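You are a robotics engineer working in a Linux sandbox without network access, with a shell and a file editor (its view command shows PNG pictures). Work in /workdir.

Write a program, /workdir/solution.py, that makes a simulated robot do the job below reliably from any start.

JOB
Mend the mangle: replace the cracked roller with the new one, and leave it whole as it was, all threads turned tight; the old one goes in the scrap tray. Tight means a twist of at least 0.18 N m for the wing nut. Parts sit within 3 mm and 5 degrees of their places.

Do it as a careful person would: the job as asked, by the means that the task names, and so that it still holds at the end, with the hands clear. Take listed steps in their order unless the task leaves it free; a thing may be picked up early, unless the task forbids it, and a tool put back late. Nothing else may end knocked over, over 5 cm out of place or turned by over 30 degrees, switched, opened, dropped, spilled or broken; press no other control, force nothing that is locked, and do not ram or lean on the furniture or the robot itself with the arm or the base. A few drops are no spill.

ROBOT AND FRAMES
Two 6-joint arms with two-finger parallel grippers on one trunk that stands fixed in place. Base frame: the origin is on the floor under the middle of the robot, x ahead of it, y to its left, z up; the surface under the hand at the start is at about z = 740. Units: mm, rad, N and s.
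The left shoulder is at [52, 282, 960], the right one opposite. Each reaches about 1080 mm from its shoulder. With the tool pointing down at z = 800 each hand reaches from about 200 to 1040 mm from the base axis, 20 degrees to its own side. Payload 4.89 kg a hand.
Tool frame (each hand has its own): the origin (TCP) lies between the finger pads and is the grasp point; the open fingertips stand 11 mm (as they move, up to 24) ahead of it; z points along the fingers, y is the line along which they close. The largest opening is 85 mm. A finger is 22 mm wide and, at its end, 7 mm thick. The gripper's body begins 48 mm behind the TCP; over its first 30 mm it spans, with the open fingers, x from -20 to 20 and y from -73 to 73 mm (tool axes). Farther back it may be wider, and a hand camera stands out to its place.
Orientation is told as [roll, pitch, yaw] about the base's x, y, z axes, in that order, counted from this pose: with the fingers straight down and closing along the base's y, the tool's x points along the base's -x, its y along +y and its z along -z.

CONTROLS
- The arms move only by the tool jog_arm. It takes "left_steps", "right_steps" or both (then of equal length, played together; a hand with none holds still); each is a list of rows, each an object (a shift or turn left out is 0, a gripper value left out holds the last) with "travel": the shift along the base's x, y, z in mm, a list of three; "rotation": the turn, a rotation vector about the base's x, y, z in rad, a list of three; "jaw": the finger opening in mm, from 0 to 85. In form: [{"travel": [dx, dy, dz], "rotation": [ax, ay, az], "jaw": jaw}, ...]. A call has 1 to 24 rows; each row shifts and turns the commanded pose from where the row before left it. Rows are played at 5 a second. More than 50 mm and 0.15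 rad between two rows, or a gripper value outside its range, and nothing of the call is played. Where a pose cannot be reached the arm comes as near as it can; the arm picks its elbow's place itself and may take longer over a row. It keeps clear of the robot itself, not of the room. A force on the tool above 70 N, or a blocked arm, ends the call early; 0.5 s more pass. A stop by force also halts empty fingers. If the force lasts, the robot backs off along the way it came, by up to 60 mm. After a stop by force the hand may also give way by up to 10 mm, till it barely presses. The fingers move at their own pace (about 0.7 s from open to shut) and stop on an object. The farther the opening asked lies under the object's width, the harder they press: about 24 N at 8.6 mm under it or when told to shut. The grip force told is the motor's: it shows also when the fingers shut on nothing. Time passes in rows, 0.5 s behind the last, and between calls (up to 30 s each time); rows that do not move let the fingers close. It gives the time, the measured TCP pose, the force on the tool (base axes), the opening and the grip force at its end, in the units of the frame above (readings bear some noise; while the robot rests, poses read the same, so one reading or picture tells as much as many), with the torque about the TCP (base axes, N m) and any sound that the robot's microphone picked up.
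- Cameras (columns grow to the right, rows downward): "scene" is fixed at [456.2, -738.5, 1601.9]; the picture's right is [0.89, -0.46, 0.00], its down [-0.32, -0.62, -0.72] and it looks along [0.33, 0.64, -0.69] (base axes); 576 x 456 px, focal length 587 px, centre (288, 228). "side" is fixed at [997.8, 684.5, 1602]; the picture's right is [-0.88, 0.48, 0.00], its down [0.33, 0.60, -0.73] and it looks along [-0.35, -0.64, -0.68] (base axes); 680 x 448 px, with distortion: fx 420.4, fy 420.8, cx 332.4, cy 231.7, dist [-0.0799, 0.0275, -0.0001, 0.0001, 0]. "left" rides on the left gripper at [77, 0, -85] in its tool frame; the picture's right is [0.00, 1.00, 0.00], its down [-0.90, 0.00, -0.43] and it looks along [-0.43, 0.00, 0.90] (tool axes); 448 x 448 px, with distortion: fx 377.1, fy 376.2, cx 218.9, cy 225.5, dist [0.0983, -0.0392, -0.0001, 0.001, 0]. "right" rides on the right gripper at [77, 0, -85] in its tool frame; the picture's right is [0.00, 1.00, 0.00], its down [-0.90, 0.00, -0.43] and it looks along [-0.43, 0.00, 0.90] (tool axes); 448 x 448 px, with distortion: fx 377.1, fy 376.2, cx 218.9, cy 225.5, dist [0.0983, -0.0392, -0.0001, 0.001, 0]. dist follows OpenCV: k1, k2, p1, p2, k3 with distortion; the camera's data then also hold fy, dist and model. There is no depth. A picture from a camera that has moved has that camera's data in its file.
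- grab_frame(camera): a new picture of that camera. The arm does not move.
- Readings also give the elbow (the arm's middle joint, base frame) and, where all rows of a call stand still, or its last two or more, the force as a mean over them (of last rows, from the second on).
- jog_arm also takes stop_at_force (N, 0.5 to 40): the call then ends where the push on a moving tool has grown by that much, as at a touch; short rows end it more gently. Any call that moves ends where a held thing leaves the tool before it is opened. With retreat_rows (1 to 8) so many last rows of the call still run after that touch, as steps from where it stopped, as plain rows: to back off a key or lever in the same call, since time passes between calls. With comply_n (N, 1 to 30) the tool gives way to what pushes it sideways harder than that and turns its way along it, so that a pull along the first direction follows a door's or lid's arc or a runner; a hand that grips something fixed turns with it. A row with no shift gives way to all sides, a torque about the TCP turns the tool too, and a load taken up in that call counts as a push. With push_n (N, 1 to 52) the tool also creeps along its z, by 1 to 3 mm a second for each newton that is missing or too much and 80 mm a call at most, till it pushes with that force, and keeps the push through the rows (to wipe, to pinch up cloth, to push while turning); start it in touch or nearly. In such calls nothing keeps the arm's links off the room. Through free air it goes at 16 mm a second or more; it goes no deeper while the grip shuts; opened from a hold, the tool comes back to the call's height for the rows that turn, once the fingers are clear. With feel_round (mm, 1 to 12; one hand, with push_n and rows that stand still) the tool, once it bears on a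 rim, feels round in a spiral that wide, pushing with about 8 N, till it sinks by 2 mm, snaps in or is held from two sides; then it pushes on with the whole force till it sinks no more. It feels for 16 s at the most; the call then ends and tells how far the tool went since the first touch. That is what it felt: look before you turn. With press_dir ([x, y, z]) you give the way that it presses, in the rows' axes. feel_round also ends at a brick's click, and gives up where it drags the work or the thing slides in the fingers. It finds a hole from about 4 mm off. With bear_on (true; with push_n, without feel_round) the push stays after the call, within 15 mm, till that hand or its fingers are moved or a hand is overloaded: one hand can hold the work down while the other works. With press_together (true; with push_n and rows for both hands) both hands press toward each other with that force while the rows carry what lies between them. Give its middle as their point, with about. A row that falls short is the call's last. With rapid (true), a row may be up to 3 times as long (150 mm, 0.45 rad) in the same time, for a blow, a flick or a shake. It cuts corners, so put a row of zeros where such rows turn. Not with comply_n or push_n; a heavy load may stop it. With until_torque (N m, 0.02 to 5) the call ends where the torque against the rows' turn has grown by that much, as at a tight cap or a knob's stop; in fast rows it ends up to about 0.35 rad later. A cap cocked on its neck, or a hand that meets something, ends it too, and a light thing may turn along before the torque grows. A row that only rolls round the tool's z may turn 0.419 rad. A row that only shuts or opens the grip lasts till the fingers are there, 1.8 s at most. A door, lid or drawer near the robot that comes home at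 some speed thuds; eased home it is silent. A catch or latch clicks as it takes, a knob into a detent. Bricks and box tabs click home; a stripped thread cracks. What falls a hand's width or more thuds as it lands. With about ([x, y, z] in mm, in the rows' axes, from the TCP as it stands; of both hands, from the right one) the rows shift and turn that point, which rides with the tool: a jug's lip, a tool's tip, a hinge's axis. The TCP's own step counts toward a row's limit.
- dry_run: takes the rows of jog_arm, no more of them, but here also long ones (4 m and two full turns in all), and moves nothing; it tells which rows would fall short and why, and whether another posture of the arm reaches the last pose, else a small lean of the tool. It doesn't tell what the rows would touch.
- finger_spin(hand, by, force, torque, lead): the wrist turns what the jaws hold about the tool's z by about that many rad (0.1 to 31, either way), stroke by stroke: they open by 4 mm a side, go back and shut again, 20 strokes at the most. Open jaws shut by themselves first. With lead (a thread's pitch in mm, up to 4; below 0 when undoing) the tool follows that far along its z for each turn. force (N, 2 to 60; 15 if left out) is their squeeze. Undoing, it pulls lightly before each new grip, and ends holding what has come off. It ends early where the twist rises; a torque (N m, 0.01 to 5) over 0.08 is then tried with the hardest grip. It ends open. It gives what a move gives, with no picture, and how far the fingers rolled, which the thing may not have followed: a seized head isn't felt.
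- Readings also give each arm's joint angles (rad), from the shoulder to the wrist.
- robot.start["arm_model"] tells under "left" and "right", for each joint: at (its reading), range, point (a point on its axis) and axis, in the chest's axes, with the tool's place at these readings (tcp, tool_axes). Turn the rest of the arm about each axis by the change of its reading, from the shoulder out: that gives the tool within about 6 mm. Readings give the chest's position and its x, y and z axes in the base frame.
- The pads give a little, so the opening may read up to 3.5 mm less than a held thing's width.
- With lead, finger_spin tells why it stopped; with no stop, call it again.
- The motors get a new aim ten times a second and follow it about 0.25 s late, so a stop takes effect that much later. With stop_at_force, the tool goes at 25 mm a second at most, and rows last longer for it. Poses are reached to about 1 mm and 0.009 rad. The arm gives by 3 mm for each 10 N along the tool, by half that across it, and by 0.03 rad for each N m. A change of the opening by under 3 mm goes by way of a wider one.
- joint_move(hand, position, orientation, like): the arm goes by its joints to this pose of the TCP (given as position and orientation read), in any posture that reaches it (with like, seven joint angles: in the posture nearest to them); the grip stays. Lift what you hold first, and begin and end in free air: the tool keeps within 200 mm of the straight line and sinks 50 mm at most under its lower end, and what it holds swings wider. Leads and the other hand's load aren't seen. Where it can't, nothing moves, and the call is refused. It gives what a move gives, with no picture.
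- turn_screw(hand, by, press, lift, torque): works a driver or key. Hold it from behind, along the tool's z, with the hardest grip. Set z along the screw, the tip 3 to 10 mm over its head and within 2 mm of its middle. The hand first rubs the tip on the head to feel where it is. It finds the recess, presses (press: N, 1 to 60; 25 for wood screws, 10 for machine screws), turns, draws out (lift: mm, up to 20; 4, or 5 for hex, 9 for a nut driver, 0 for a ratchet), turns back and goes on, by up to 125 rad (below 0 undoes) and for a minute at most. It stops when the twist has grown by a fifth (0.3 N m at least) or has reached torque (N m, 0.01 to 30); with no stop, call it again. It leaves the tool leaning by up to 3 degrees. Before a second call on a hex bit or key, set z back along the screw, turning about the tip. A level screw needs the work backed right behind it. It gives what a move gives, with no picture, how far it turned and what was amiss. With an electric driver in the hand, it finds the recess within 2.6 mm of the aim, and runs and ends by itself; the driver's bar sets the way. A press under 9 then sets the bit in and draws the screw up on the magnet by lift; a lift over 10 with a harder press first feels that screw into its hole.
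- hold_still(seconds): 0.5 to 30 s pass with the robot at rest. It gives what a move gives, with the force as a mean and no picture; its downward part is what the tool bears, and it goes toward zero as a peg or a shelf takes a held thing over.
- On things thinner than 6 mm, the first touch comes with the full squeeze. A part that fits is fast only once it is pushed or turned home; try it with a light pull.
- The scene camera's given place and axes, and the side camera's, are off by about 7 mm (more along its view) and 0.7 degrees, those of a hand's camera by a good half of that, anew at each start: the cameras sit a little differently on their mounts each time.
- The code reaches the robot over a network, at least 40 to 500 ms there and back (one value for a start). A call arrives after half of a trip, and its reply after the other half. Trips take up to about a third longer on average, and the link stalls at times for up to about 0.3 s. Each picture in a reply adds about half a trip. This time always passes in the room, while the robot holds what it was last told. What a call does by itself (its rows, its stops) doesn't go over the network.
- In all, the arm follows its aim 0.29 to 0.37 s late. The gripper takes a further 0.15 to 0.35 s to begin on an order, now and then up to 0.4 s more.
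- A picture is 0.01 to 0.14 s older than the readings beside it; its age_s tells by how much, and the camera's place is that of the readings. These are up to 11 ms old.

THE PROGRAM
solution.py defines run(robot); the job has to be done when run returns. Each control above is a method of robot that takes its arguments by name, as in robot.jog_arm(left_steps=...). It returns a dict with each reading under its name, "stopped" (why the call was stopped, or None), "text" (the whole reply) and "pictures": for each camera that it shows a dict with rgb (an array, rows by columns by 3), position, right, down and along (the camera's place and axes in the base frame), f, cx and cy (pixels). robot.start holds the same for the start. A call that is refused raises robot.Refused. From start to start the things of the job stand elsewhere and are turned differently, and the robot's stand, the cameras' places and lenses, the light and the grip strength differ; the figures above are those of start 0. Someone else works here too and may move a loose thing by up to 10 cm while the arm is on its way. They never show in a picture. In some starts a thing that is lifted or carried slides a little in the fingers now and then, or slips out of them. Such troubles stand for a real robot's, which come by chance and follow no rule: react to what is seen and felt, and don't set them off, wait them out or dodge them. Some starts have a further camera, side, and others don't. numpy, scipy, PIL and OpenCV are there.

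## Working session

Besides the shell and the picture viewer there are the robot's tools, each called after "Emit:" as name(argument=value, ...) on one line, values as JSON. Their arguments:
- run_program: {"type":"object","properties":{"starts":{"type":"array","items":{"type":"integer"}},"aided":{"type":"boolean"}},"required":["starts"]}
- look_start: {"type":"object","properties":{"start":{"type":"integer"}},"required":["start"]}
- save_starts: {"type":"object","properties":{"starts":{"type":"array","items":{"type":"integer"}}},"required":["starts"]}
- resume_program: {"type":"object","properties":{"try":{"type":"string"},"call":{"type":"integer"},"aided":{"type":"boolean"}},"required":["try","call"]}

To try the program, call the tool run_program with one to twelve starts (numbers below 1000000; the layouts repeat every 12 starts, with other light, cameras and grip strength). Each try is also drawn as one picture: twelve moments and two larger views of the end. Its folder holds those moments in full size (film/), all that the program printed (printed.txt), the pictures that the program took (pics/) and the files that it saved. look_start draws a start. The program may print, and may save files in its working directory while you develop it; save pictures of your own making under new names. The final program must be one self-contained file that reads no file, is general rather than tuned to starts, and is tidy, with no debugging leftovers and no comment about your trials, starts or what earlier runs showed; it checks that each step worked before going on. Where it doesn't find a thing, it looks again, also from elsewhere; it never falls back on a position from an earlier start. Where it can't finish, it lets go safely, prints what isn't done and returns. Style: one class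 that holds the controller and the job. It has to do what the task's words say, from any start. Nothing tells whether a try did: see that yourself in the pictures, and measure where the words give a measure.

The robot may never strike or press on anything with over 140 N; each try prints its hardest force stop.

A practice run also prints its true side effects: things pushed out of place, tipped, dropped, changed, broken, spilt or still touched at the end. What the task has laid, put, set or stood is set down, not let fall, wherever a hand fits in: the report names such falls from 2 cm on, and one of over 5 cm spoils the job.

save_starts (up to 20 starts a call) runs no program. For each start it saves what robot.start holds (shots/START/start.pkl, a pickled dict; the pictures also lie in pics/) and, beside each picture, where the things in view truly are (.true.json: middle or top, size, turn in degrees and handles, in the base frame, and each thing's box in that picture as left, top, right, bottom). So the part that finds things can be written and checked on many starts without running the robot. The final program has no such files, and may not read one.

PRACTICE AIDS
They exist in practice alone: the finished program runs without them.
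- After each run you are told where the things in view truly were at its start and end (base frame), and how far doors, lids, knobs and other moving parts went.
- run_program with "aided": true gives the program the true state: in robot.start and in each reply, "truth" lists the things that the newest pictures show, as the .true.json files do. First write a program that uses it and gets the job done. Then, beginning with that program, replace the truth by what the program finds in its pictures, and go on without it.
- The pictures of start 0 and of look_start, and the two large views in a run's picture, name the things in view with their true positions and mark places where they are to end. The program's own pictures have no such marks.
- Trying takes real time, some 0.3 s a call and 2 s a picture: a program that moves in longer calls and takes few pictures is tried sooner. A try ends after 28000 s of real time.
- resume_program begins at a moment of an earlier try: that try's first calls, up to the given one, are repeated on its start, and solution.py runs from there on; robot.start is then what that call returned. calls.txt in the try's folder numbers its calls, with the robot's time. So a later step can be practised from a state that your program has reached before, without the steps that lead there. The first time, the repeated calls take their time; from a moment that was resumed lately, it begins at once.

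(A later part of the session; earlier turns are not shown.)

```bash
cd /workdir && sed -n 1,540p src/d_job.py
```

```text
# ---------------------------------------------------------------- the robot and the job

HANDS = ("left", "right")
OTHER = {"left": "right", "right": "left"}
SIDE = {"left": 1, "right": -1}
DOWN = turn(PI * Y)
ARM_SPAN = 806       # upper arm and forearm, all but stretched
LOW = 108            # a hand this far above the table carries its load clear of loose parts
HIGH = 300           # and this far, clear of all that stands on the table
RUN_IN = 55          # the last stretch to a grip is gone slowly, along the fingers
EMPTY = 1.3          # fingers that shut farther than this hold nothing
TIGHT = 0.35         # twist for the wing nuts, safely above the 0.18 N m asked for
WINGS_CLEAR = 48     # fingers this far open can roll round a wing nut
SEEN = 0.5           # least support for a thing to count as seen
CELL = 10            # of the table's map
GRID = np.stack(np.meshgrid(np.arange(100, 1300, CELL), np.arange(-900, 900, CELL), indexing="ij"), axis=-1)
LYING = (10, 10, 0.5, 0.02, 0.02, 0.3)
LOOSE = (10, 10, 10, 0.2, 0.2, 0.3)


class Setback(Exception):
    """A step went wrong and is to be tried afresh."""


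def wrap(angle, period=2 * PI):
    return (angle + period / 2) % period - period / 2


def raised(pose, height):
    return shift(height * Z) @ pose


def backed(tool, distance):
    return tool @ shift(-distance * Z)


def cell_of(point):
    return tuple(np.clip((point[:2] - GRID[0, 0]) // CELL, 0, np.array(GRID.shape[:2]) - 1).astype(int))


def rows_along(poses):
    return [{"travel": (place_of(b) - place_of(a)).tolist(), "rotation": rotation_between(a, b).tolist()}
            for a, b in zip(poses, poses[1:])]


def distrust(tool, misses):
    """The cost of a grip that is like ones that have missed; one that has missed twice is out of the question."""
    cost = sum(np.exp(-length(place_of(tool) - place_of(miss)) / 20) * (tool[:3, 1] @ miss[:3, 1]) ** 4
               * (tool[:3, 2] @ miss[:3, 2]) ** 4 for miss in misses)
    return cost if cost < 1.3 else np.inf


def new_thing(name, seat=None, parking=None):
    """Seat and parking are in the mangle's frame. While a hand holds the thing, in_hand is its pose there.

    Misses are grips that failed; doubts are places where the thing seemed to be but was not to be had."""
    return SimpleNamespace(key=object(), name=name, seat=seat, parking=parking, pose=None, views=[], hand=None,
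                           in_hand=None, grip=None, misses=[], doubts=[], patience=2, tight=False, **KINDS[name])


class MangleMender:
    """Drives the two arms and does the job."""

    def __init__(self, robot):
        self.robot = robot
        self.state = robot.start
        self.bases = {hand: self.state["chest position"]
                      + np.dot(self.state["arm_model"][hand]["point"][0], self.state["chest axes"]) for hand in HANDS}
        self.mounts = {hand: inverse(self.tool(hand)) @ camera_pose(self.state["pictures"][hand]) for hand in HANDS}
        self.given_mounts = dict(self.mounts)
        self.wobble = {hand: np.zeros(3) for hand in HANDS}
        self.table = 740.0
        self.table_colours = {}
        self.bare = np.zeros(GRID.shape[:2], bool)
        self.headroom = np.zeros(GRID.shape[:2])
        self.mangle = None
        self.frame, self.studs, self.crank = solid(FRAME, 5), solid(STUDS, 2), solid(CRANK, 4)
        self.fixtures = []
        self.tray = new_thing("scrap tray")
        self.old = new_thing("cracked roller", 103 * Z)
        self.new = new_thing("new roller", 103 * Z, (-170, 0))
        self.blocks = [new_thing("bearing block", side * 112 * Y + 130 * Z, (-170, side * 230)) for side in BOTH]
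        self.spring = new_thing("leaf spring", 162 * Z, (-170, 0))
        self.bar = new_thing("top bar", 183.3 * Z, (-270, 0))
        self.nuts = [new_thing("wing nut", side * STUD + 202.3 * Z, (-100, side * 350)) for side in BOTH]
        self.things = [self.tray, self.old, self.new, *self.blocks, self.spring, self.bar, *self.nuts]
        inner = [piece + part.seat for part in (self.old, *self.blocks, self.spring, self.bar) for piece in part.pieces]
        self.whole = solid(FRAME + inner + [NUT[0] + nut.seat for nut in self.nuts], 6)

    # ------------------------------------------------------------ readings and what is known

    def tool(self, hand):
        pose = shift(self.state[hand + "_position"])
        pose[:3, :3] = Rotation.from_euler("xyz", self.state[hand + "_orientation"]).as_matrix()
        return pose @ DOWN

    def opening(self, hand):
        return self.state[hand + "_opening"]

    def is_gripping(self, hand, grip):
        return max(EMPTY, grip.least) < self.opening(hand) < grip.width + 4.5

    def load(self, hand):
        return next((thing for thing in self.things if thing.hand == hand), None)

    def seat(self, thing):
        return self.mangle @ shift(thing.seat)

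    def others(self, thing):
        """Shape and pose of all that is known, but for the thing."""
        return self.fixtures + [(other.shape, other.pose) for other in self.things
                                if other.pose is not None and (thing is None or other.key is not thing.key)]

    def on_table(self, point):
        return np.append(point[:2], self.table)

    def is_aloft(self, pose):
        return pose[2, 3] > self.table + 60

    def bearing(self, hand, point):
        """The yaw of an arm whose wrist is over the point; the wrist stands 134 mm to the side of the arm."""
        x, y = (point - self.bases[hand])[:2]
        return np.arctan2(y, x) + SIDE[hand] * np.arcsin(134 / max(np.hypot(x, y), 200))

    def room_above(self, hand, pose):
        """How far the arm can raise the tool from this pose; below zero if the pose is out of reach."""
        wrist = place_of(backed(pose, 242))
        yaw = self.bearing(hand, wrist)
        x, y, z = wrist - self.bases[hand] - 100 * unit(np.cross(pose[:3, 2], (-np.sin(yaw), np.cos(yaw), 0)))
        most = np.sqrt(max(0, ARM_SPAN ** 2 - x * x - y * y))
        return most - z if abs(z) < most else -1

    def run_in(self, hand, tool, less=0):
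        """Where the last stretch to a tool pose begins; it is shorter at the edge of the arm's reach."""
        return backed(tool, np.clip(self.room_above(hand, tool) - 12, 25, RUN_IN) - less)

    def nearer_hand(self, point):
        return min(HANDS, key=lambda hand: length(point - self.bases[hand]))

    def yaw_and_tilt(self, hand, pose):
        """The tool's turn as a yaw within the wrist's range, followed by a tilt."""
        tilt = swing(-Z, pose[:3, 2])
        ahead = -(turn(-tilt) @ pose)[:2, 0]
        middle = self.bearing(hand, place_of(pose))
        return middle + wrap(np.arctan2(ahead[1], ahead[0]) - middle), tilt

    def strain(self, hand, pose):
        """How awkward a tool pose is for an arm; infinite where it is out of the question."""
        wrist = pose[:3, 3] - 242 * pose[:3, 2] - self.bases[hand]
        if pose[2, 2] > -0.49 or length(wrist[:2]) < 250 or wrist[0] < 150 or self.room_above(hand, pose) < 0:
            return np.inf
        yaw, tilt = self.yaw_and_tilt(hand, pose)
        roll = abs(yaw - self.bearing(hand, place_of(pose)))
        return 2 * tilt @ tilt + 0.05 * roll + (length(wrist) / 1000) ** 4 if roll < 2.7 else np.inf

    def clearance(self, shape, pose, thing=None):
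        return min([gap(shape, pose, *other) for other in self.others(thing)] + [lowest(shape, pose) - self.table])

    def is_free(self, hand, pose, opening, margin=12):
        """Whether the hand with its load is clear of the table and of all that is known."""
        thing = self.load(hand)
        return (self.clearance(hand_shape(round(opening), True), pose, thing) > margin
                and (thing is None or self.clearance(thing.shape, pose @ thing.in_hand, thing) > margin))

    def is_charted(self, pose):
        """Whether nothing unknown can stand in the way of a hand at this pose."""
        return pose[2, 3] > self.table + HIGH - 1 or self.headroom[cell_of(place_of(pose))] > 70

    def is_over_table(self, point):
        open_ground = cv2.convexHull(GRID[self.headroom > 60].astype(np.float32))
        return cv2.pointPolygonTest(open_ground, point[:2].tolist(), True) > -90

    # ------------------------------------------------------------ moving

    def path(self, hand, stops, step=45):
        """Tool poses, one for each row, along straight lines through the stops."""
        poses = [stops[0]]
        for start, end in zip(stops, stops[1:]):
            (yaw, tilt), (end_yaw, end_tilt) = self.yaw_and_tilt(hand, start), self.yaw_and_tilt(hand, end)
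            travel = place_of(end) - place_of(start)
            count = int(np.ceil(max(length(travel) / step, (abs(end_yaw - yaw) + length(end_tilt - tilt)) / 0.145)
                                - 1e-4))
            poses += [shift(place_of(start) + t * travel) @ turn(tilt + t * (end_tilt - tilt))
                      @ turn((yaw + t * (end_yaw - yaw)) * Z) @ DOWN for t in np.linspace(0, 1, count + 1)[1:]]
        return poses

    def can_reach(self, hand, stops):
        poses = [self.tool(hand)]
        for stop in stops:
            poses += self.path(hand, [poses[-1], stop])[:0:-8][::-1]
        try:
            reply = self.robot.dry_run(**{hand + "_steps": rows_along(poses) or [{}]})
        except self.robot.Refused:
            return False
        return "every row is in reach" in reply["text"]

    def play(self, hand, rows, **options):
        """Play the rows; False if they were cut short. Keeps track of the hand's load."""
        for first in range(0, len(rows), 24):
            self.state = self.robot.jog_arm(**{hand + "_steps": rows[first:first + 24]}, **options)
            for thing in self.things:
                if thing.hand:
                    self.follow_load(thing)
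            if self.state["stopped"] or "out of reach" in self.state["text"]:
                return False
        return True

    def follow_load(self, thing):
        thing.pose = self.tool(thing.hand) @ thing.in_hand
        if "left the tool" in (self.state["stopped"] or "") or not self.is_gripping(thing.hand, thing.grip):
            self.state = self.robot.hold_still(seconds=1.5)
            if self.opening(thing.hand) < EMPTY:
                thing.hand = None
            raise Setback(f"the {thing.name} slipped")

    def move(self, hand, *stops, step=45, jaw=None):
        """Go through the stops in free air."""
        rows = rows_along(self.path(hand, [self.tool(hand), *stops], step)) + [{}]
        if jaw is not None:
            rows[0]["jaw"] = jaw
        if not self.play(hand, rows) or length(place_of(self.tool(hand)) - place_of(stops[-1])) > 10:
            raise Setback(f"the {hand} arm was held up")

    def creep(self, hand, pose, force, step=3):
        """Go slowly to the pose; False if a touch of that force stopped the hand on the way."""
        rows = rows_along(self.path(hand, [self.tool(hand), pose], step))
        return self.play(hand, rows, stop_at_force=force)

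    def settle(self, hand, pose):
        """Go to a pose nearby as exactly as the arm can."""
        for _ in range(3):
            tool = self.tool(hand)
            if length(place_of(tool) - place_of(pose)) < 0.6 and length(rotation_between(tool, pose)) < 0.007:
                return
            self.move(hand, pose, step=20)

    def route(self, hand, end, jaw):
        """Stops that lead up, across and down to a pose, no higher than need be."""
        start = self.tool(hand)
        short = length(start[:2, 3] - end[:2, 3]) < 30
        line = self.path(hand, [start, end], 20)
        rooms = [max(0, self.room_above(hand, pose)) for pose in line]
        openings = {round(opening) for opening in (jaw, self.opening(hand)) if opening}
        for height in self.table + np.arange(0 if short else LOW, HIGH + 40, 12):
            stops = [raised(pose, np.clip(height - pose[2, 3], 0, room)) for pose, room in zip(line, rooms)]
            if height > min(start[2, 3], end[2, 3]) - 12 and (short or all(map(self.is_charted, stops))) and all(
                    self.is_free(hand, pose, opening) for pose in stops for opening in openings):
                break
        heights = [pose[2, 3] for pose in stops]
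        bends = np.flatnonzero(np.abs(np.diff(heights, 2)) > 0.2) + 1
        return [stops[k] for k in (0, *bends, -1)] + [end]

    def travel(self, hand, pose, jaw=None):
        """Go to a pose by a clear way; over ground that isn't known to be clear, come down by feel."""
        stops = self.route(hand, pose, jaw)
        if jaw and stops[0][2, 3] > self.tool(hand)[2, 3] + 1:
            self.move(hand, stops.pop(0))
        self.move(hand, *stops[:None if self.is_charted(pose) else -1], step=28 if self.load(hand) else 45, jaw=jaw)
        if not self.is_charted(pose) and not self.creep(hand, pose, 6, 5):
            self.move(hand, stops[-2])
            raise Setback(f"something is in the way of the {hand} hand")

    def withdraw(self, hand):
        """Take an empty hand out of the other one's way."""
        home = shift(self.on_table(self.bases[hand] + 360 * X) + (HIGH + 80) * Z) @ DOWN
        if length(place_of(self.tool(hand)) - place_of(home)) > 20:
            self.travel(hand, home, jaw=85)

    def set_jaw(self, hand, opening):
        self.play(hand, [{"jaw": opening}, {}])

    # ------------------------------------------------------------ looking

    def picture(self, hand):
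        picture = self.robot.grab_frame(camera=hand)["pictures"][hand]
        colour = self.table_colours.setdefault(hand, plain_colour(picture["rgb"]))
        hands = [(hand_shape(round(self.opening(each))), self.tool(each)) for each in HANDS]
        view = make_view(picture, self.tool(hand) @ self.mounts[hand], colour, hands)
        view.hand, view.tool = hand, self.tool(hand)
        return view

    def look(self, hand, target, heading, pitch, distance, thing=None):
        """A picture of the target, from as near to the wished heading, pitch and distance as can be had."""
        mount, other = self.mounts[hand], OTHER[hand]
        if not self.load(other):
            self.withdraw(other)
        options = []
        for aside, steeper, farther in product((0, -0.4, 0.4, -0.8, 0.8, -1.6, 1.6, 2.6), (0, 0.2, -0.2, 0.45, 0.7),
                                               (0, 40, 80, 130, 190, 260)):
            pose = turn((heading + aside) * Z) @ turn((angle_between(mount[:3, 2], Z) - pitch - steeper) * Y) @ DOWN
            eye = target - (distance + farther) * (pose @ mount)[:3, 2]
            pose = shift(eye - place_of(pose @ mount)) @ pose
            if np.isfinite(self.strain(hand, pose)) and self.is_charted(pose):
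                blocked = any(hidden(shape, transform(inverse(at), [target]), transform(inverse(at), eye))[0]
                              for shape, at in self.others(thing))
                options.append((abs(aside) + 2 * abs(steeper) + farther / 200 + 2 * blocked, pose))
        for _, pose in sorted(options, key=lambda option: option[0])[:40]:
            if (self.is_free(hand, pose, 85, 25)
                    and gap(hand_shape(85, True), pose, hand_shape(85, True), self.tool(other)) > 10
                    and self.can_reach(hand, self.route(hand, pose, 85))):
                self.travel(hand, pose, jaw=85)
                return self.picture(hand)
        return None

    def survey(self):
        """Look over the table, find the mangle, and learn from it how the cameras sit."""
        views = []
        for x, y, pitch in ((720, 60, 0.3), (800, 360, 0.45), (500, 330, 0.0), (450, 0, 0.0), (950, 100, 0.7)):
            looks = [self.look(hand, self.on_table((x, y * SIDE[hand])), 0, pitch, 620) for hand in HANDS]
            views += [view for view in looks if view]
            if len(views) >= 6 and self.find_mangle(views):
                break
        else:
            raise RuntimeError("the mangle was not found")
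        close_views = self.calibrate(views)
        self.note_mangle(close_views)
        self.chart(views + close_views)
        self.fine_tune(views + close_views)
        self.note_mangle(close_views)
        for thing in (self.tray, self.new):
            self.locate(thing, self.leads(thing, views))

    def leads(self, thing, views):
        """The likeliest poses of a thing on the table, as far as views from afar can tell."""
        hits = [hit for view in views
                for hit in self.rank(thing, [view], search(view, thing, [(place_of(self.mangle), 620)]), LYING)]
        return distinct(thing, hits, 8, 120)

    def note_mangle(self, views):
        """Enter the mangle with its parts among the known things, with the crank at the end where it is seen."""
        self.table = self.mangle[2, 3]
        self.fixtures = [(self.frame, self.mangle), (self.studs, self.mangle)]
        for thing in (self.old, *self.blocks, self.spring, self.bar, *self.nuts):
            thing.pose = self.seat(thing)
        self.fixtures.append((self.crank, max(self.mangle, self.mangle @ HALF_TURN,
                                              key=lambda pose: support(self.crank, pose, views, self.others(None)))))

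    def find_mangle(self, views):
        """Find the top bar in one of the views, with the rest of the mangle under it."""
        flat_bar = changed(self.bar, lies=[lie for lie in self.bar.lies if lie[2, 2] > 0.9])
        best = 0.45
        for view in views:
            for pose in search(view, flat_bar, [(self.on_table((700, 0)) + FRAME_TOP * Z, 530)])[::3]:
                pose = fit(self.whole, pose @ shift(-self.bar.seat), [view], [], (20, 20, 5, 0.01, 0.01, 0.1))
                mark = support(self.whole, pose, [view], [])
                if mark > best:
                    best, self.mangle = mark, pose if pose[0, 0] > 0 else pose @ HALF_TURN
            if best > 0.7:
                break
        return self.mangle is not None

    def calibrate(self, far_views):
        """Fit the mangle's pose and the cameras' mounts to pictures from several sides."""
        views = []
        heading = np.arctan2(self.mangle[1, 0], self.mangle[0, 0])
        for hand in HANDS:
            side = SIDE[hand]
            for y, z, aside, pitch, distance in ((40, 120, 0, 1.0, 330), (60, 130, -0.8, 0.8, 300),
                                                 (90, 150, -1.57, 0.5, 260), (60, 150, 1.3, 0.3, 260)):
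                views.append(self.look(hand, transform(self.mangle, (0, y * side, z)), heading + aside * side, pitch,
                                       distance))
        views = [view for view in views if view]
        found, rough = [], self.mangle
        random = np.random.default_rng(0)
        for scatter in (0, 1, 1, 1, 1, 1, 1, 1):
            self.mangle = rough @ shift(scatter * random.normal(0, 4, 3))
            self.mounts = {hand: mount @ shift(scatter * random.normal(0, 3, 3))
                           for hand, mount in self.given_mounts.items()}
            for reach in (26, 22, 18, 16, 13, 10, 8, 6, 4, 3, 2, 2):
                self.adjust(far_views + views, reach)
            mark = min(support(self.whole, self.mangle, [view], []) for view in views)
            found.append((mark, self.mangle, self.mounts))
            if mark > 0.6:
                break
        mark, self.mangle, self.mounts = max(found, key=lambda hit: hit[0])
        if mark < 0.4:
            raise RuntimeError("the pictures of the mangle do not agree")
        for view in far_views + views:
            view.pose = view.tool @ self.mounts[view.hand]
        return views

    def fine_tune(self, views):
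        """Add pictures from right above the nuts, half a turn apart: they fix the mounts at the fingers' range."""
        for hand, nut in zip(HANDS, self.nuts):
            for way in BOTH:
                target = place_of(nut.pose)
                view = self.look(hand, target, self.bearing(hand, target) + way * PI / 2, 0.44, 155, nut)
                views = views + [view] * 3 if view else views
        for reach in (8, 6, 5, 4, 3, 3, 2, 2):
            self.adjust(views, reach)

    def adjust(self, views, reach):
        """One least-squares step on the mangle's pose and both mounts."""
        level = shift(self.on_table(place_of(self.mangle))) @ turn(np.arctan2(self.mangle[1, 0], self.mangle[0, 0]) * Z)
        stiffness = 1 / np.square((50, 50, 1, 1e-4, 1e-4, 0.1) + 2 * (1, 1, 1, 0.002, 0.002, 0.002))
        strayed = [twist_between(level, self.mangle)] + [twist_between(self.given_mounts[hand], self.mounts[hand])
                                                         for hand in HANDS]
        matrix, pull = np.diag(stiffness), -stiffness * np.concatenate(strayed)
        for view in views:
            view.pose = view.tool @ self.mounts[view.hand]
            points, offsets, weights, gradients = edge_terms(view, self.whole, self.mangle, [], reach)
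            rows = np.hstack([twist_rows(self.mangle, points, gradients)]
                             + [-twist_rows(view.pose, points, gradients) * (hand == view.hand) for hand in HANDS])
            matrix += (rows.T * weights) @ rows / reach ** 2
            pull += (rows.T * weights) @ offsets / reach ** 2
        steps = np.linalg.solve(matrix, pull).reshape(3, 6)
        self.mangle = twisted(self.mangle, steps[0])
        self.mounts = {hand: twisted(self.mounts[hand], step) for hand, step in zip(HANDS, steps[1:])}

    def chart(self, views):
        """Map where the table is bare, and how far each place is from anything unknown."""
        points = np.dstack([GRID, np.full(self.bare.shape, self.table)])
        for view in views:
            plain = (likeness(view.image, TABLE) > 0.5) & (np.max(edge_maps(view.image), axis=0) < 0.45)
            plain = cv2.erode((plain & (view.masked == 0)).astype(np.uint8), np.ones((7, 7)))
            self.bare |= sample(plain, project(view, points)) > 0
        by_mangle = (np.abs(transform(inverse(self.mangle), points)[..., :2]) < (130, 230)).all(axis=-1)
        self.headroom = CELL * cv2.distanceTransform((self.bare | by_mangle).astype(np.uint8), cv2.DIST_L2, 3)

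    def is_possible(self, thing, pose, slack):
        """Whether the thing at this pose is clear of table and mangle, and is neither its twin nor a phantom."""
        firm = [(shape, at) for shape, at in self.others(thing)
                if shape is self.frame or shape is self.crank or self.is_aloft(at)]
        twins = [at for shape, at in self.others(thing) if shape.pieces is thing.pieces]
        spine = np.outer(np.linspace(-1, 1, 101), thing.shape.corners[:, 1].max() * Y)
        outside = depths(self.frame, transform(inverse(self.mangle) @ pose, spine))
        return (self.is_over_table(place_of(pose)) and lowest(thing.shape, pose) > self.table - slack
                and outside[50] > 0 and outside.min() > -5
                and sum(length(place - place_of(pose)) < 35 for place in thing.doubts) < thing.patience
                and all(length(place_of(at) - place_of(pose)) > 18 for at in twins)
                and all(gap(thing.shape, pose, *other) > -slack for other in firm))

    def rank(self, thing, views, starts, slack):
        """Fit the thing from each start: (support, pose) of the possible outcomes, best first."""
        others, ranked = self.others(thing), []
        for start, reach in product(starts, (4, 13) if thing.is_long else (7,)):
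            pose = fit(thing.shape, start, views, others, slack, widest=reach)
            mark = support(thing.shape, pose, views, others, thing.colour)
            if mark > 0.3 and self.is_possible(thing, pose, 12 if len(views) == 1 else 6):
                ranked.append((mark, pose))
        return sorted(ranked, key=lambda hit: -hit[0])

    def perches(self, thing):
        """Poses that a part may take over its seat: home, or caught at one end or both."""
        if thing.seat is None:
            return []
        seat = self.seat(thing)
        if not thing.is_long:
            heights, yaws = ((0, 7), range(0, 180, 20)) if thing.pieces is NUT else ((0, 25, 48), (0,))
            return [raised(seat, height) @ turn(np.radians(yaw) * Z) for height in heights for yaw in yaws]
        heights = (0, 30, 55, 80) if thing.pieces is ROLLER else (0, 13, 26)
        return [raised(seat, (a + b) / 2) @ turn((a - b) / 224 * X) for a in heights for b in heights]

    def guesses(self, thing, view, spot, leaning):
        """Rough poses of the thing around a spot: lying on the table or the mangle, or if asked leaning."""
        areas, poses = [(self.on_table(spot), 170)], []
        for pitch in range(20, 80, 10) if leaning else ():
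            poses += search(view, changed(thing, lies=leaning_lies(thing, pitch)), areas, 2)
        if length(spot[:2] - self.mangle[:2, 3]) < 250:
            levels = ((FRAME_TOP - 50, FRAME_TOP, STUD_TOP) if thing.is_long
                      else (FRAME_TOP + (16 if thing.pieces is NUT else 0),))
            areas += [(transform(self.mangle, (0, y, level)), 40) for level in levels
                      for y in ((0,) if thing.is_long else (-95, 0, 95))]
            poses += self.perches(thing)
        return poses + search(view, thing, areas)

    def inspect(self, thing, spot, aside=0, expected=None, leaning=False):
        """Look for the thing around a spot; True if it is found."""
        hand = self.nearer_hand(spot)
        distance = (350 if thing.is_long else 270) + 70 * (expected is None) + 80 * leaning
        aloft = self.is_aloft(shift(spot))
        heading = aside + (-0.6 * SIDE[hand] if aloft else self.bearing(hand, spot))
        view = self.look(hand, spot, heading, 0.6 if aloft else 0.3, distance, thing)
        if view is None:
            return False
        if expected is not None:
            for mark, pose in self.rank(thing, [view], [expected], LYING):
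                if mark > SEEN + 0.12 and apart(thing, pose, expected) < (2.5 if aloft else 8):
                    thing.pose, thing.views = pose, [view]
                    return True
        ranked = self.rank(thing, [view], self.guesses(thing, view, spot, leaning), (10, 10, 3, 0.1, 0.1, 0.3))
        for _ in range(2):
            if not ranked or ranked[0][0] < SEEN - 0.08:
                break
            place = place_of(ranked[0][1])
            if self.verify(thing, view, heading, [hit for hit in ranked if length(place_of(hit[1]) - place) < 25]):
                return True
            ranked = [hit for hit in ranked if length(place_of(hit[1]) - place) >= 25]
        return False

    def verify(self, thing, first, heading, ranked):
        """Check what one view seems to show from a second side, and if in doubt from a third."""
        views = [first]
        for aside, pitch, distance in ((-1.1, 0.6, 230), (1.0, 0.35, 190)):
            place = place_of(ranked[0][1])
            ray = place - place_of(first.pose)
            hand = self.nearer_hand(place)
            view = self.look(hand, place, heading + aside * SIDE[hand], pitch, distance + 100 * thing.is_long, thing)
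            if view is None:
                continue
            views.append(view)
            starts = [shift(ray / ray[2] * up) @ pose for pose in distinct(thing, ranked, 4) for up in (0, 10, 20)]
            starts += [pose @ turn(tip) for pose in distinct(thing, sweep(view, thing, self.on_table(place)), 6)
                       for tip in ([0 * X] if thing.is_long else [0 * X, 0.4 * X, -0.4 * X, 0.4 * Y, -0.4 * Y])]
            ranked = self.rank(thing, views, starts, LOOSE)
            if not ranked or ranked[0][0] < SEEN - 0.08:
                break
            if ranked[0][0] > (SEEN if len(views) > 2 else SEEN + 0.03 if thing.is_long else SEEN + 0.1):
                thing.pose, thing.views = ranked[0][1], views
                return True
        return False

    def locate(self, thing, leads=()):
        """Find the thing at one of the leads or where it was last known, or else ever farther from there."""
        last = self.mangle if thing.pose is None else thing.pose
        thing.pose = None
        steps = sorted(product(range(-3, 4), repeat=2), key=lambda step: (np.hypot(*step), step[0]))
        spots = [self.on_table(place_of(last)) + (190 * u, 190 * v, 10) for u, v in steps]
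        spots = [spot for spot in spots if spot[0] > 200 and self.is_over_table(spot)]
        looks = [(place_of(lead), 0, lead) for lead in leads or [last] if self.clearance(thing.shape, lead, thing) < 6]
        looks += [*product(spots[:1], (0, 1.5, -1.5)), *product(spots[1:9], (0,))]
        looks += [(transform(self.mangle, (x, y, 50)), aside, None, thing.is_long)
                  for x, y, aside in ((-60, 0, 0), (60, 0, 2.4), (0, 150, -1.5), (0, -150, 1.5))]
        looks += [*product(spots[9:], (0,)), *product(spots[:9], (2.4,))]
        while not any(self.inspect(thing, *look) for look in looks):
            if len(thing.doubts) < thing.patience:
                raise RuntimeError(f"the {thing.name} was not found")
            thing.patience += 4
        if thing is self.bar:
            self.read_holes(thing)
        self.true_up(thing)
        if thing.pose[:3, 1] @ last[:3, 1] < 0:
            thing.pose = thing.pose @ HALF_TURN
        if apart(thing, thing.pose, last) > 30:
            self.check_neighbours(thing)

    def read_holes(self, bar):
        """Only its two holes tell which side of the bar is its top."""
        bar.pose = max(bar.pose, bar.pose @ turn(PI * Y), key=lambda pose: sum(
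```

```bash
cd /workdir && sed -n 541,1080p src/d_job.py
```

```text
            edge_terms(view, bar.shape, pose, self.others(bar), 3)[2].sum() for view in bar.views))

    def check_neighbours(self, thing):
        """A thing that has strayed may have pushed the loose things that it lies against."""
        for other in self.things:
            if (other is not thing and other.pose is not None and not self.is_aloft(other.pose)
                    and gap(thing.shape, thing.pose, other.shape, other.pose) < 5
                    and self.inspect(other, place_of(other.pose), 0, other.pose)):
                self.true_up(other)

    def true_up(self, thing):
        """Make a seen pose exact where the table or a stud dictates it."""
        if thing.pieces is ROLLER:
            thing.pose = thing.pose @ turn(np.arctan2(thing.pose[2, 0], thing.pose[2, 2]) * Y)
        level = thing.pose @ turn(swing(self.same_way_up(thing), thing.pose[2, :3]))
        lying = raised(level, self.table - lowest(thing.shape, level))
        if apart(thing, thing.pose, lying) < 4:
            thing.pose = lying
        elif thing.pieces is NUT and lying[2, 3] > thing.pose[2, 3] - 3:
            thing.pose = fit(thing.shape, lying, thing.views, self.others(thing), (5, 5, 1e-3, 1e-5, 1e-5, 0.2))
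        elif self.is_on_stud(thing) and thing.pose[2, 3] < self.seat(thing)[2, 3] + 7:
            thing.pose = shift(place_of(self.seat(thing)) - place_of(level)) @ level
            thing.pose[2, 3] = max(thing.pose[2, 3], level[2, 3])

    def confirm(self, hand, thing):
        """From close by, make sure that the thing still lies where it was found, and sharpen its pose."""
        view, others = self.picture(hand), self.others(thing)
        thing.views.append(view)
        pose = fit(thing.shape, thing.pose, thing.views, others, (3, 3, 2, 0.05, 0.05, 0.1))
        if support(thing.shape, pose, [view], others, thing.colour, partly=True) < 0.4:
            thing.doubts.append(place_of(thing.pose))
            raise Setback(f"the {thing.name} is no longer where it was")
        thing.pose = pose
        self.true_up(thing)

    def measure_load(self, thing):
        """See with both hands' cameras how the thing really lies in the fingers."""
        hand, others = thing.hand, self.others(thing)
        heading, distance = (0.3, 300) if thing.pieces is NUT else (0.75, 340)
        side_view = self.look(OTHER[hand], place_of(thing.pose), heading * SIDE[hand], 1.05, distance, thing)
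        views = [view for view in (side_view, self.picture(hand)) if view]
        pads = self.tool(hand)
        pads[:3, 3] = transform(thing.pose, thing.grip.point)
        slack = (6, 0.3, 6, 0.01, 0.2, 0.01)
        reach = thing.shape.radius
        found = []
        for slide, tip, sink in product((0, -0.12, 0.12, -0.24, 0.24), (0, -0.12, 0.12, -0.3, 0.3), (0, 3, 7)):
            frame = pads @ shift((slide * reach, 0, sink)) @ turn(tip * Y)
            pose = fit(thing.shape, frame @ inverse(pads) @ thing.pose, views, others, slack, frame, 10)
            mark = support(thing.shape, pose, views, others, thing.colour, partly=True)
            tipped = length(rotation_between(thing.pose, pose))
            found.append((mark - 0.5 * apart(thing, pose, thing.pose) / reach - min(0.2, 2 * tipped), mark, pose))
            if mark > 0.68:
                break
        _, mark, pose = max(found, key=lambda hit: hit[0])
        if mark < 0.4:
            raise Setback(f"the {thing.name} is not well in the fingers")
        thing.pose, thing.views, thing.in_hand = pose, views, inverse(self.tool(hand)) @ pose

    # ------------------------------------------------------------ picking and placing

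    def parking_spots(self, thing, wish):
        """(cost, point) of bare places on the table with room for the thing, near the wished one."""
        bare = self.bare.astype(np.uint8)
        for shape, pose in self.others(thing):
            cells = (transform(pose, shape.corners)[:, :2] - GRID[0, 0]) / CELL
            cv2.fillConvexPoly(bare, cv2.convexHull(cells[:, ::-1].round().astype(np.int32)), 0)
        room = CELL * cv2.distanceTransform(bare, cv2.DIST_L2, 3)
        room = np.min([np.roll(room, (self.mangle[:2, 1] * along / CELL).round().astype(int), (0, 1))
                       for along in np.linspace(-1, 1, 5) * (thing.shape.radius - 20)], axis=0)
        costs = length(GRID - wish[:2]) / 150 + np.square(np.maximum(0, 130 - room) / 50)
        costs[room < 50] = np.inf
        spots = []
        while len(spots) < 8 and np.isfinite(costs.min()):
            cell = np.unravel_index(costs.argmin(), costs.shape)
            spots.append((costs[cell], self.on_table(GRID[cell])))
            costs[length(GRID - GRID[cell]) < 70 + 20 * len(spots)] = np.inf
        return spots

    def table_goals(self, thing, ups, wish=None):
        """(cost, pose) of the thing lying on a free place, with one of its (cost, direction) ups upward."""
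        wish = transform(self.mangle, (*thing.parking, 0)) if wish is None else wish
        goals = []
        for (cost, spot), (extra, up) in product(self.parking_spots(thing, wish), ups):
            lie = turn(PI * Y) if up[2] < -0.99 else turn(swing(up, Z))
            for yaw in range(0, 360, 180 if thing.is_long else 30):
                pose = self.mangle @ turn(np.radians(yaw) * Z) @ lie
                pose[:3, 3] = spot - lowest(thing.shape, lie) * Z
                goals.append((cost + extra, pose))
        return goals

    def same_way_up(self, thing):
        """Of the directions that can point up when the thing lies, the one that is nearest to it now."""
        return max(thing.ups, key=lambda up: up @ thing.pose[2, :3])

    def plan(self, thing, goals, grips, hands=HANDS):
        """The easiest (hand, grip, goal) that takes the thing to one of the (cost, pose) goals, or None."""
        if thing.pieces is ROLLER:
            goals = [(cost, goal @ roll) for cost, goal in goals for roll in ROLLS]
        options, verdicts = [], {}

        def effort(hand, grip, pose):
            tool = pose @ grip.pose
            is_clear = tool[2, 2] < 0 and lowest(hand_shape(grip.width), tool) > self.table + 0.3
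            return self.strain(hand, tool) if is_clear else np.inf

        def works(hand, grip, pose):
            key = (hand, id(grip), id(pose))
            if key not in verdicts:
                tool, shape = pose @ grip.pose, hand_shape(grip.opening, True)
                ahead = self.run_in(hand, tool)
                above = raised(ahead, max(0, min(self.table + HIGH - ahead[2, 3], self.room_above(hand, ahead))))
                rise = max(30, self.table + STUD_TOP + 22 - lowest(thing.shape, pose)) if self.is_aloft(pose) else 70
                verdicts[key] = (self.room_above(hand, tool) > rise
                                 and self.clearance(hand_shape(grip.width, True), tool, thing) > 0.3
                                 and (thing.hand or gap(hand_shape(grip.width + 6), tool, thing.shape, pose) > 0.3)
                                 and all(self.clearance(shape, step, thing) > 0.3 + min(k, 4)
                                         for k, step in enumerate(self.path(hand, [tool, ahead, above], 20))))
                if verdicts[key]:
                    self.withdraw(OTHER[hand])
                    verdicts[key] = self.can_reach(hand, [above, ahead, tool])
            return verdicts[key]

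        for hand, grip in product([thing.hand] if thing.hand else hands, grips):
            cost = 0 if thing.hand else effort(hand, grip, thing.pose) + distrust(thing.pose @ grip.pose, thing.misses)
            for extra, goal in goals if np.isfinite(cost) else ():
                total = cost + grip.cost + extra + effort(hand, grip, goal)
                if np.isfinite(total):
                    options.append((total + 0.05 * np.abs(goal - thing.pose)[:3, :3].sum(), hand, grip, goal))
        for _, hand, grip, goal in sorted(options, key=lambda option: option[0]):
            if (thing.hand or works(hand, grip, thing.pose)) and works(hand, grip, goal):
                return hand, grip, goal
        return None

    def grasp(self, hand, thing, grip):
        self.travel(hand, self.run_in(hand, thing.pose @ grip.pose), jaw=grip.opening)
        self.close_in(hand, thing, grip)

    def close_in(self, hand, thing, grip):
        """Go the last stretch to a grip by sight and feel, and shut the fingers."""
        self.confirm(hand, thing)
        self.settle(hand, self.run_in(hand, thing.pose @ grip.pose, 10))
        try:
            self.creep(hand, backed(thing.pose @ grip.pose, 3), 5)
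            self.confirm(hand, thing)
            target = thing.pose @ grip.pose
            thing.misses.append(target)
            self.creep(hand, target, 5, 1.5)
            if length(place_of(self.tool(hand)) - place_of(target)) > 4:
                raise Setback(f"something is in the way at the {thing.name}")
            self.set_jaw(hand, 0)
            if not self.is_gripping(hand, grip):
                raise Setback(f"the grip on the {thing.name} missed")
        except Setback:
            self.release(hand, grip.opening)
            raise
        thing.misses, thing.doubts = [], []
        thing.hand, thing.grip, thing.in_hand = hand, grip, inverse(grip.pose)

    def release(self, hand, opening):
        thing = self.load(hand)
        if thing:
            thing.hand = None
        self.set_jaw(hand, opening)
        self.move(hand, self.run_in(hand, self.tool(hand)), step=15)

    def lift(self, thing):
        """Draw the thing gently out of whatever it lies in or on; if that fails, leave it there."""
        hand, tool = thing.hand, self.tool(thing.hand)
        snug = min(0, self.clearance(thing.shape, thing.pose, thing)) - 1.5
        for way in (Z, -tool[:3, 2], Z):
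            room = [self.clearance(thing.shape, shift(way * far) @ thing.pose, thing) for far in range(8, 200, 8)]
            if min(room) > snug:
                break
        far = 8 * max([k + 2 for k, free in enumerate(room) if free < 6], default=1)
        try:
            if not any(self.creep(hand, shift(way * far) @ tool, force, 5) for force in (12, 16, 20)):
                thing.misses.append(tool)
                raise Setback(f"the {thing.name} does not come free")
        except Setback:
            if thing.hand:
                thing.hand = None
                self.creep(hand, tool, 5)
                self.release(hand, thing.grip.opening)
            raise

    def set_down(self, thing, goal):
        hand, aim = thing.hand, goal @ inverse(thing.in_hand)
        self.travel(hand, raised(aim, 22))
        for force in (5, 8, 8):
            self.creep(hand, raised(aim, -12), force, 2)
            if thing.pose[2, 3] < goal[2, 3] + 10:
                self.release(hand, thing.grip.opening)
                return
        raise Setback(f"something is in the way under the {thing.name}")

    def shift_to(self, thing, goals, grips=None):
        """Take the thing to the best of the goals and set it down; False if none can be reached."""
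        plan = self.plan(thing, goals, thing.fitting_grips if self.is_on_stud(thing) else grips or thing.all_grips)
        if plan:
            hand, grip, goal = plan
            self.grasp(hand, thing, grip)
            if self.is_on_stud(thing):
                self.unscrew(thing)
            self.lift(thing)
            self.set_down(thing, goal)
        return bool(plan)

    def put_aside(self, thing):
        """Lay a held thing on the table."""
        grip = changed(thing.grip, pose=inverse(thing.in_hand))
        goals = self.table_goals(thing, [(1 - up[2], up) for up in thing.ups], place_of(thing.pose))
        plan = self.plan(thing, [(cost, raised(goal, 15)) for cost, goal in goals], [grip])
        hand = thing.hand
        if plan:
            self.travel(hand, raised(plan[2], 25) @ grip.pose)
        self.creep(hand, raised(self.tool(hand), self.table - self.tool(hand)[2, 3]), 5, 2)
        self.release(hand, grip.opening)

    def lower_into_seat(self, thing, goal):
        """Hold the thing over its seat, line it up by sight and lower it; feel round for the way in if it catches."""
        hand = thing.hand
        hover = self.table + STUD_TOP + 14 - lowest(thing.shape, goal)
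        self.travel(hand, raised(goal, hover) @ inverse(thing.in_hand))
        for _ in range(3):
            self.measure_load(thing)
            aim = goal @ inverse(thing.in_hand)
            if (self.clearance(hand_shape(thing.grip.width, True), aim, thing) < -1
                    or self.room_above(hand, aim) < hover):
                raise Setback(f"the {thing.name} lies askew in the fingers")
            self.settle(hand, raised(aim, hover - 8))
            self.creep(hand, raised(aim, -4), 5)
            for attempt in range(4):
                if thing.pose[2, 3] < goal[2, 3] + 1.8:
                    return
                if attempt == 0:
                    self.creep(hand, raised(aim, -4), 7)
                elif attempt < 3:
                    self.play(hand, [{}] * 4, push_n=6, feel_round=4, press_dir=[0, 0, -1])
            self.lift(thing)
            self.move(hand, raised(aim, hover))
        raise Setback(f"the {thing.name} does not go into its seat")

    # ------------------------------------------------------------ the wing nuts

    def is_on_stud(self, thing):
        if thing.pieces is not NUT:
            return False
        offset = place_of(thing.pose) - place_of(self.seat(thing))
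        return length(offset[:2]) < 3 and abs(offset[2]) < 12 and thing.pose[2, 2] > 0.9

    def wrist_roll(self, hand):
        """The upright tool's yaw, counted from the middle of the wrist's range."""
        tool = self.tool(hand)
        return self.yaw_and_tilt(hand, tool)[0] - self.bearing(hand, place_of(tool))

    def roll(self, hand, angle, pitch=0.0, step=0.32, **options):
        """Roll the upright tool, along a thread if a pitch is given; False if that was cut short."""
        count = int(abs(angle) / step) + 1
        travel = angle * (pitch / (2 * PI) * Z - self.wobble[hand])
        try:
            return self.play(hand, [{"rotation": [0, 0, angle / count], "travel": (travel / count).tolist()}] * count,
                             **options)
        except self.robot.Refused:
            if step < 0.15:
                raise
            return self.roll(hand, angle, pitch, 0.14, **options)

    def regrip(self, hand, angle, point):
        """Let go of the nut, roll on clear of its wings and take it again with the TCP at the point.

        The tool wobbles a little as it rolls; that is learned here and taken off the rolls to come."""
        self.set_jaw(hand, WINGS_CLEAR)
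        start = place_of(self.tool(hand))
        if angle and not self.roll(hand, angle):
            raise Setback(f"the {hand} hand was held up")
        self.wobble[hand][:2] += 0.05 * angle * (place_of(self.tool(hand)) - start)[:2]
        self.play(hand, [{"travel": (0.8 * (point - place_of(self.tool(hand)))).tolist()}, {"jaw": 0}])
        if not EMPTY < self.opening(hand) < 9:
            raise Setback("the grip on the wing nut missed")

    def is_loose(self, hand):
        """Whether the nut in the fingers follows a light pull."""
        start = self.tool(hand)
        self.creep(hand, raised(start, 8), 6, 2)
        return self.tool(hand)[2, 3] > start[2, 3] + 2.5

    def unscrew(self, nut):
        """Turn the held nut up its stud by half turns, till a light pull finds it free."""
        hand, nut.hand, nut.tight = nut.hand, None, False
        home = place_of(self.seat(nut) @ nut.grip.pose)
        height = nut.pose[2, 3] - self.seat(nut)[2, 3]
        for _ in range(48):
            if height > THREAD - 1 and self.is_loose(hand):
                nut.hand = hand
                self.follow_load(nut)
                return
            angle = PI / 2 - self.wrist_roll(hand)
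            if angle < 0.5:
                self.regrip(hand, -PI, home + min(height, THREAD) * Z)
            elif self.roll(hand, angle, PITCH, until_torque=0.25 if height > 1.5 else 0.9):
                height += PITCH * angle / (2 * PI)
            else:
                break
        raise Setback("the wing nut does not come off")

    def catch_thread(self, nut):
        """Press the nut on its stud and turn it in without letting go; then try it with a light pull."""
        hand, seat = nut.hand, self.seat(nut)
        poses = [seat @ turn(-angle * Z) @ inverse(seat) @ self.tool(hand) for angle in np.linspace(0, PI, 24)]
        self.play(hand, rows_along(poses), push_n=4, press_dir=[0, 0, -1], until_torque=0.25)
        if self.is_loose(hand):
            raise Setback("the wing nut did not catch its thread")

    def tighten(self, hand):
        """Turn on in small steps; True once two steps in a row have met the full twist."""
        twists = [0]
        while self.wrist_roll(hand) > -2.5 and self.opening(hand) < 12:
            self.play(hand, [{"rotation": [0, 0, -0.05]}])
            twists.append(self.state[hand + "_moment"][2])
            if min(twists[-2:]) > TIGHT:
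                return True
        return False

    def screw_down(self, nut):
        """Turn the held nut down its stud by half turns, slowly near the end, till it is tight."""
        hand, nut.hand = nut.hand, None
        home = place_of(self.seat(nut) @ nut.grip.pose)
        height = min(nut.pose[2, 3] - self.seat(nut)[2, 3], THREAD - PITCH / 2)
        self.set_jaw(hand, WINGS_CLEAR)
        self.withdraw(OTHER[hand])
        self.settle(hand, shift(home + height * Z) @ turn(self.yaw_and_tilt(hand, self.tool(hand))[0] * Z) @ DOWN)
        for _ in range(20):
            self.regrip(hand, PI if self.wrist_roll(hand) < -1 else 0, home + max(PITCH / 2, height) * Z)
            angle = -PI / 2 - self.wrist_roll(hand)
            height += PITCH * angle / (2 * PI)
            if not self.roll(hand, angle, PITCH, 0.32 if height > 1.2 else 0.135, until_torque=0.18):
                nut.tight = self.tighten(hand)
                break
        nut.pose = self.tool(hand) @ inverse(nut.grip.pose)
        self.release(hand, WINGS_CLEAR)

    # ------------------------------------------------------------ the job

    def is_off(self, thing):
        """Whether the thing lies clear of the mangle."""
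        local = transform(inverse(self.mangle) @ thing.pose, thing.shape.points)
        return local[:, 2].max() < 70 and not (np.abs(local[:, :2]) < (30, 125)).all(axis=1).any()

    def is_scrapped(self, thing):
        self.locate(self.tray)
        ends = transform(inverse(self.tray.pose) @ thing.pose, [126 * Y, -126 * Y])
        return (np.abs(ends) < (32, 143, 32)).all()

    def is_seated(self, thing):
        seat = self.seat(thing)
        if thing.pieces is NUT:
            return thing.tight and length(place_of(thing.pose) - place_of(seat)) < 2
        return length(place_of(thing.pose) - place_of(seat)) < 2.8 and apart(thing, thing.pose, seat) < 4

    def take_off(self, thing):
        if not self.shift_to(thing, self.table_goals(thing, [(1 - up[2], up) for up in thing.ups])):
            self.make_room(thing)

    def scrap(self, thing):
        bed = self.tray.pose @ shift(25 * Z)
        if not (self.shift_to(thing, [(0, bed), (0, bed @ HALF_TURN)])
                or self.shift_to(thing, self.table_goals(thing, [(0, Z)], place_of(bed) - 250 * X))):
            self.make_room(thing)

    def put_in(self, thing):
        """Fit the part, or else bring it a step nearer to a pose from which it can be fitted."""
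        seat = self.seat(thing)
        plan = self.plan(thing, [(0, seat), (0 if thing is self.new else 0.6, seat @ HALF_TURN)], thing.fitting_grips)
        if not plan:
            self.set_upright(thing)
            return
        hand, grip, goal = plan
        self.grasp(hand, thing, grip)
        self.lift(thing)
        self.lower_into_seat(thing, goal)
        thing.pose = goal
        self.release(hand, grip.opening)

    def screw_on(self, nut):
        """Fit the nut, or else bring it a step nearer to that; one that is tight but not home comes off again."""
        if nut.tight:
            self.take_off(nut)
            return
        top = raised(self.seat(nut), THREAD)
        plan = self.plan(nut, [(0, top), (0, top @ HALF_TURN)], nut.fitting_grips)
        if not plan:
            self.set_upright(nut)
            return
        hand, grip, _ = plan
        self.grasp(hand, nut, grip)
        if not self.is_on_stud(nut):
            point = place_of(top @ grip.pose)
            wound_up = shift(point) @ turn((self.bearing(hand, point) + PI / 2) * Z) @ DOWN
            self.lift(nut)
            self.lower_into_seat(nut, wound_up @ inverse(grip.pose))
            self.catch_thread(nut)
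        self.screw_down(nut)

    def set_upright(self, thing):
        """Lay the thing down nearer to upright, or else move it to where there is room for that."""
        now = self.same_way_up(thing)
        stages = sorted(self.table_goals(thing, [(0, now)]), key=lambda stage: stage[0])
        if now[2] < 0.9 and thing.is_long:
            if self.hand_over(thing):
                return
        elif now[2] < 0.9:
            goals = self.table_goals(thing, [(1 - up[2], up if up[2] > 0.9 else unit(up + 0.35 * now))
                                             for up in thing.ups if up[2] > now[2] + 0.5])
            useful = (stage for stage in stages if self.plan(changed(thing, pose=stage[1]), goals, thing.all_grips))
            if self.shift_to(thing, goals) or self.shift_to(thing, list(islice(useful, 4))):
                return
        if not self.shift_to(thing, stages):
            self.make_room(thing)

    def meetings(self, thing):
        """Ways for both hands to hold the thing in the air: (pose, giver, its grips, taker's grip from the top)."""
        middle = self.on_table(sum(self.bases.values()) / 2)
        ways = []
        for (ahead, height), quarter, tip, side, giver in product(((430, 250), (380, 320)), range(4),
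                                                                  (PI / 2 * X, PI / 4 * Y), BOTH, HANDS):
            pose = shift(middle + (ahead, 0, height)) @ turn(quarter * PI / 2 * Z) @ turn(side * tip)
            inward = {hand: [grip for grip in thing.all_grips
                             if (pose @ grip.pose)[:3, 2] @ unit(-SIDE[hand] * Y - Z) > 0.97
                             and np.isfinite(self.strain(hand, pose @ grip.pose))] for hand in HANDS}
            ways += [(self.strain(OTHER[giver], pose @ grip.pose) + grip.cost + 3 * grip.pose[2, 2] + height / 200,
                      pose, giver, inward[giver], grip) for grip in inward[OTHER[giver]] if grip.pose[2, 2] < -0.65]
        for _, pose, giver, grips, second in sorted(ways, key=lambda way: way[0]):
            shape = hand_shape(second.opening, True)
            grips = [grip for grip in grips if (thing.pose @ grip.pose)[2, 2] < -0.55
                     and gap(hand_shape(grip.opening, True), grip.pose, shape, second.pose) > 12]
            if (grips and gap(shape, second.pose, thing.shape, np.eye(4)) > 2
                    and self.clearance(shape, pose @ second.pose, thing) > 20):
                yield pose, giver, grips, second

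    def hand_over(self, thing):
        """Turn a long part upright in the air, by passing it from hand to hand; False if there is no way."""
        goals = self.table_goals(thing, [(0, Z)])
        for pose, giver, grips, second in islice(self.meetings(thing), 24):
            taker = OTHER[giver]
            fetch = self.plan(thing, [(0, pose)], grips, [giver])
            lay = fetch and self.plan(changed(thing, pose=pose, hand=taker), goals, [second])
            if lay:
                break
        else:
            return False
        first = fetch[1]
        self.grasp(giver, thing, first)
        self.lift(thing)
        self.travel(giver, pose @ first.pose)
        self.measure_load(thing)
        self.withdraw(taker)
        thing.hand = None
        try:
            self.move(taker, backed(thing.pose @ second.pose, 150), jaw=second.opening)
            self.move(taker, self.run_in(taker, thing.pose @ second.pose), step=20)
            self.close_in(taker, thing, second)
        finally:
            thing.hand = thing.hand or giver
        self.release(giver, first.opening)
        self.move(giver, backed(self.tool(giver), 100))
        self.withdraw(giver)
        self.set_down(thing, lay[2])
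        return True

    def make_room(self, thing):
        """The thing can't be gripped well where it lies: pinch it out of there, or move its neighbour away."""
        def move_away(part, grips):
            return self.shift_to(part, self.table_goals(part, [(0, self.same_way_up(part))]), grips)

        def distance(part):
            return gap(thing.shape, thing.pose, part.shape, part.pose)

        if not thing.is_long and not self.is_aloft(thing.pose) and move_away(thing, pinches(thing)):
            return
        loose = [part for part in self.things if part is not thing and part.parking and part.pose is not None
                 and self.is_off(part) and distance(part) < 50]
        for part in sorted(loose, key=distance):
            self.locate(part)
            if move_away(part, part.all_grips):
                return
        thing.doubts.append(place_of(thing.pose))
        raise Setback(f"there is no way to take hold of the {thing.name}")

    def recover(self):
        """After a setback, lay down what the hands still hold and take them clear."""
        for _, hand in product(range(3), HANDS):
            thing, opening = self.load(hand), round(self.opening(hand))
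            try:
                if thing:
                    thing.grip = changed(thing.grip, width=opening, least=0)
                    self.lift(thing)
                    self.put_aside(thing)
                elif not self.is_free(hand, self.tool(hand), opening, 3):
                    self.release(hand, min(85, max(30, opening + 16)))
                self.withdraw(hand)
            except (Setback, self.robot.Refused) as setback:
                print(f"Setback: {setback}.")

    def see_to(self, thing, step, is_done):
        """Look at the thing and work on it, till it is seen to be done."""
        for _ in range(14):
            try:
                self.locate(thing)
                if is_done(thing):
                    return
                step(thing)
            except (Setback, self.robot.Refused) as setback:
                print(f"Setback: {setback}.")
                self.recover()
        raise RuntimeError(f"the {thing.name} would not go where it should")

    def mend(self):
        stack = [*self.blocks, self.spring, self.bar]
        steps = [(f"take off the {part.name}", part, self.take_off, self.is_off) for part in (stack + self.nuts)[::-1]]
        steps += [("put the cracked roller in the scrap tray", self.old, self.scrap, self.is_scrapped)]
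        steps += [(f"fit the {part.name}", part, self.put_in, self.is_seated) for part in [self.new] + stack]
        steps += [("screw on the wing nut", nut, self.screw_on, self.is_seated) for nut in self.nuts]
        steps += [("check the scrap tray", self.old, self.scrap, self.is_scrapped)]
        try:
            self.survey()
            while steps:
                self.see_to(*steps[0][1:])
                steps.pop(0)
            print("The mangle is mended.")
        except Exception as reason:
            print(f"Stopped: {reason}. Not done: {'; '.join(step[0] for step in steps)}.")
            self.recover()
        for hand in HANDS:
            with suppress(Setback, self.robot.Refused):
                self.withdraw(hand)


def run(robot):
    MangleMender(robot).mend()
```

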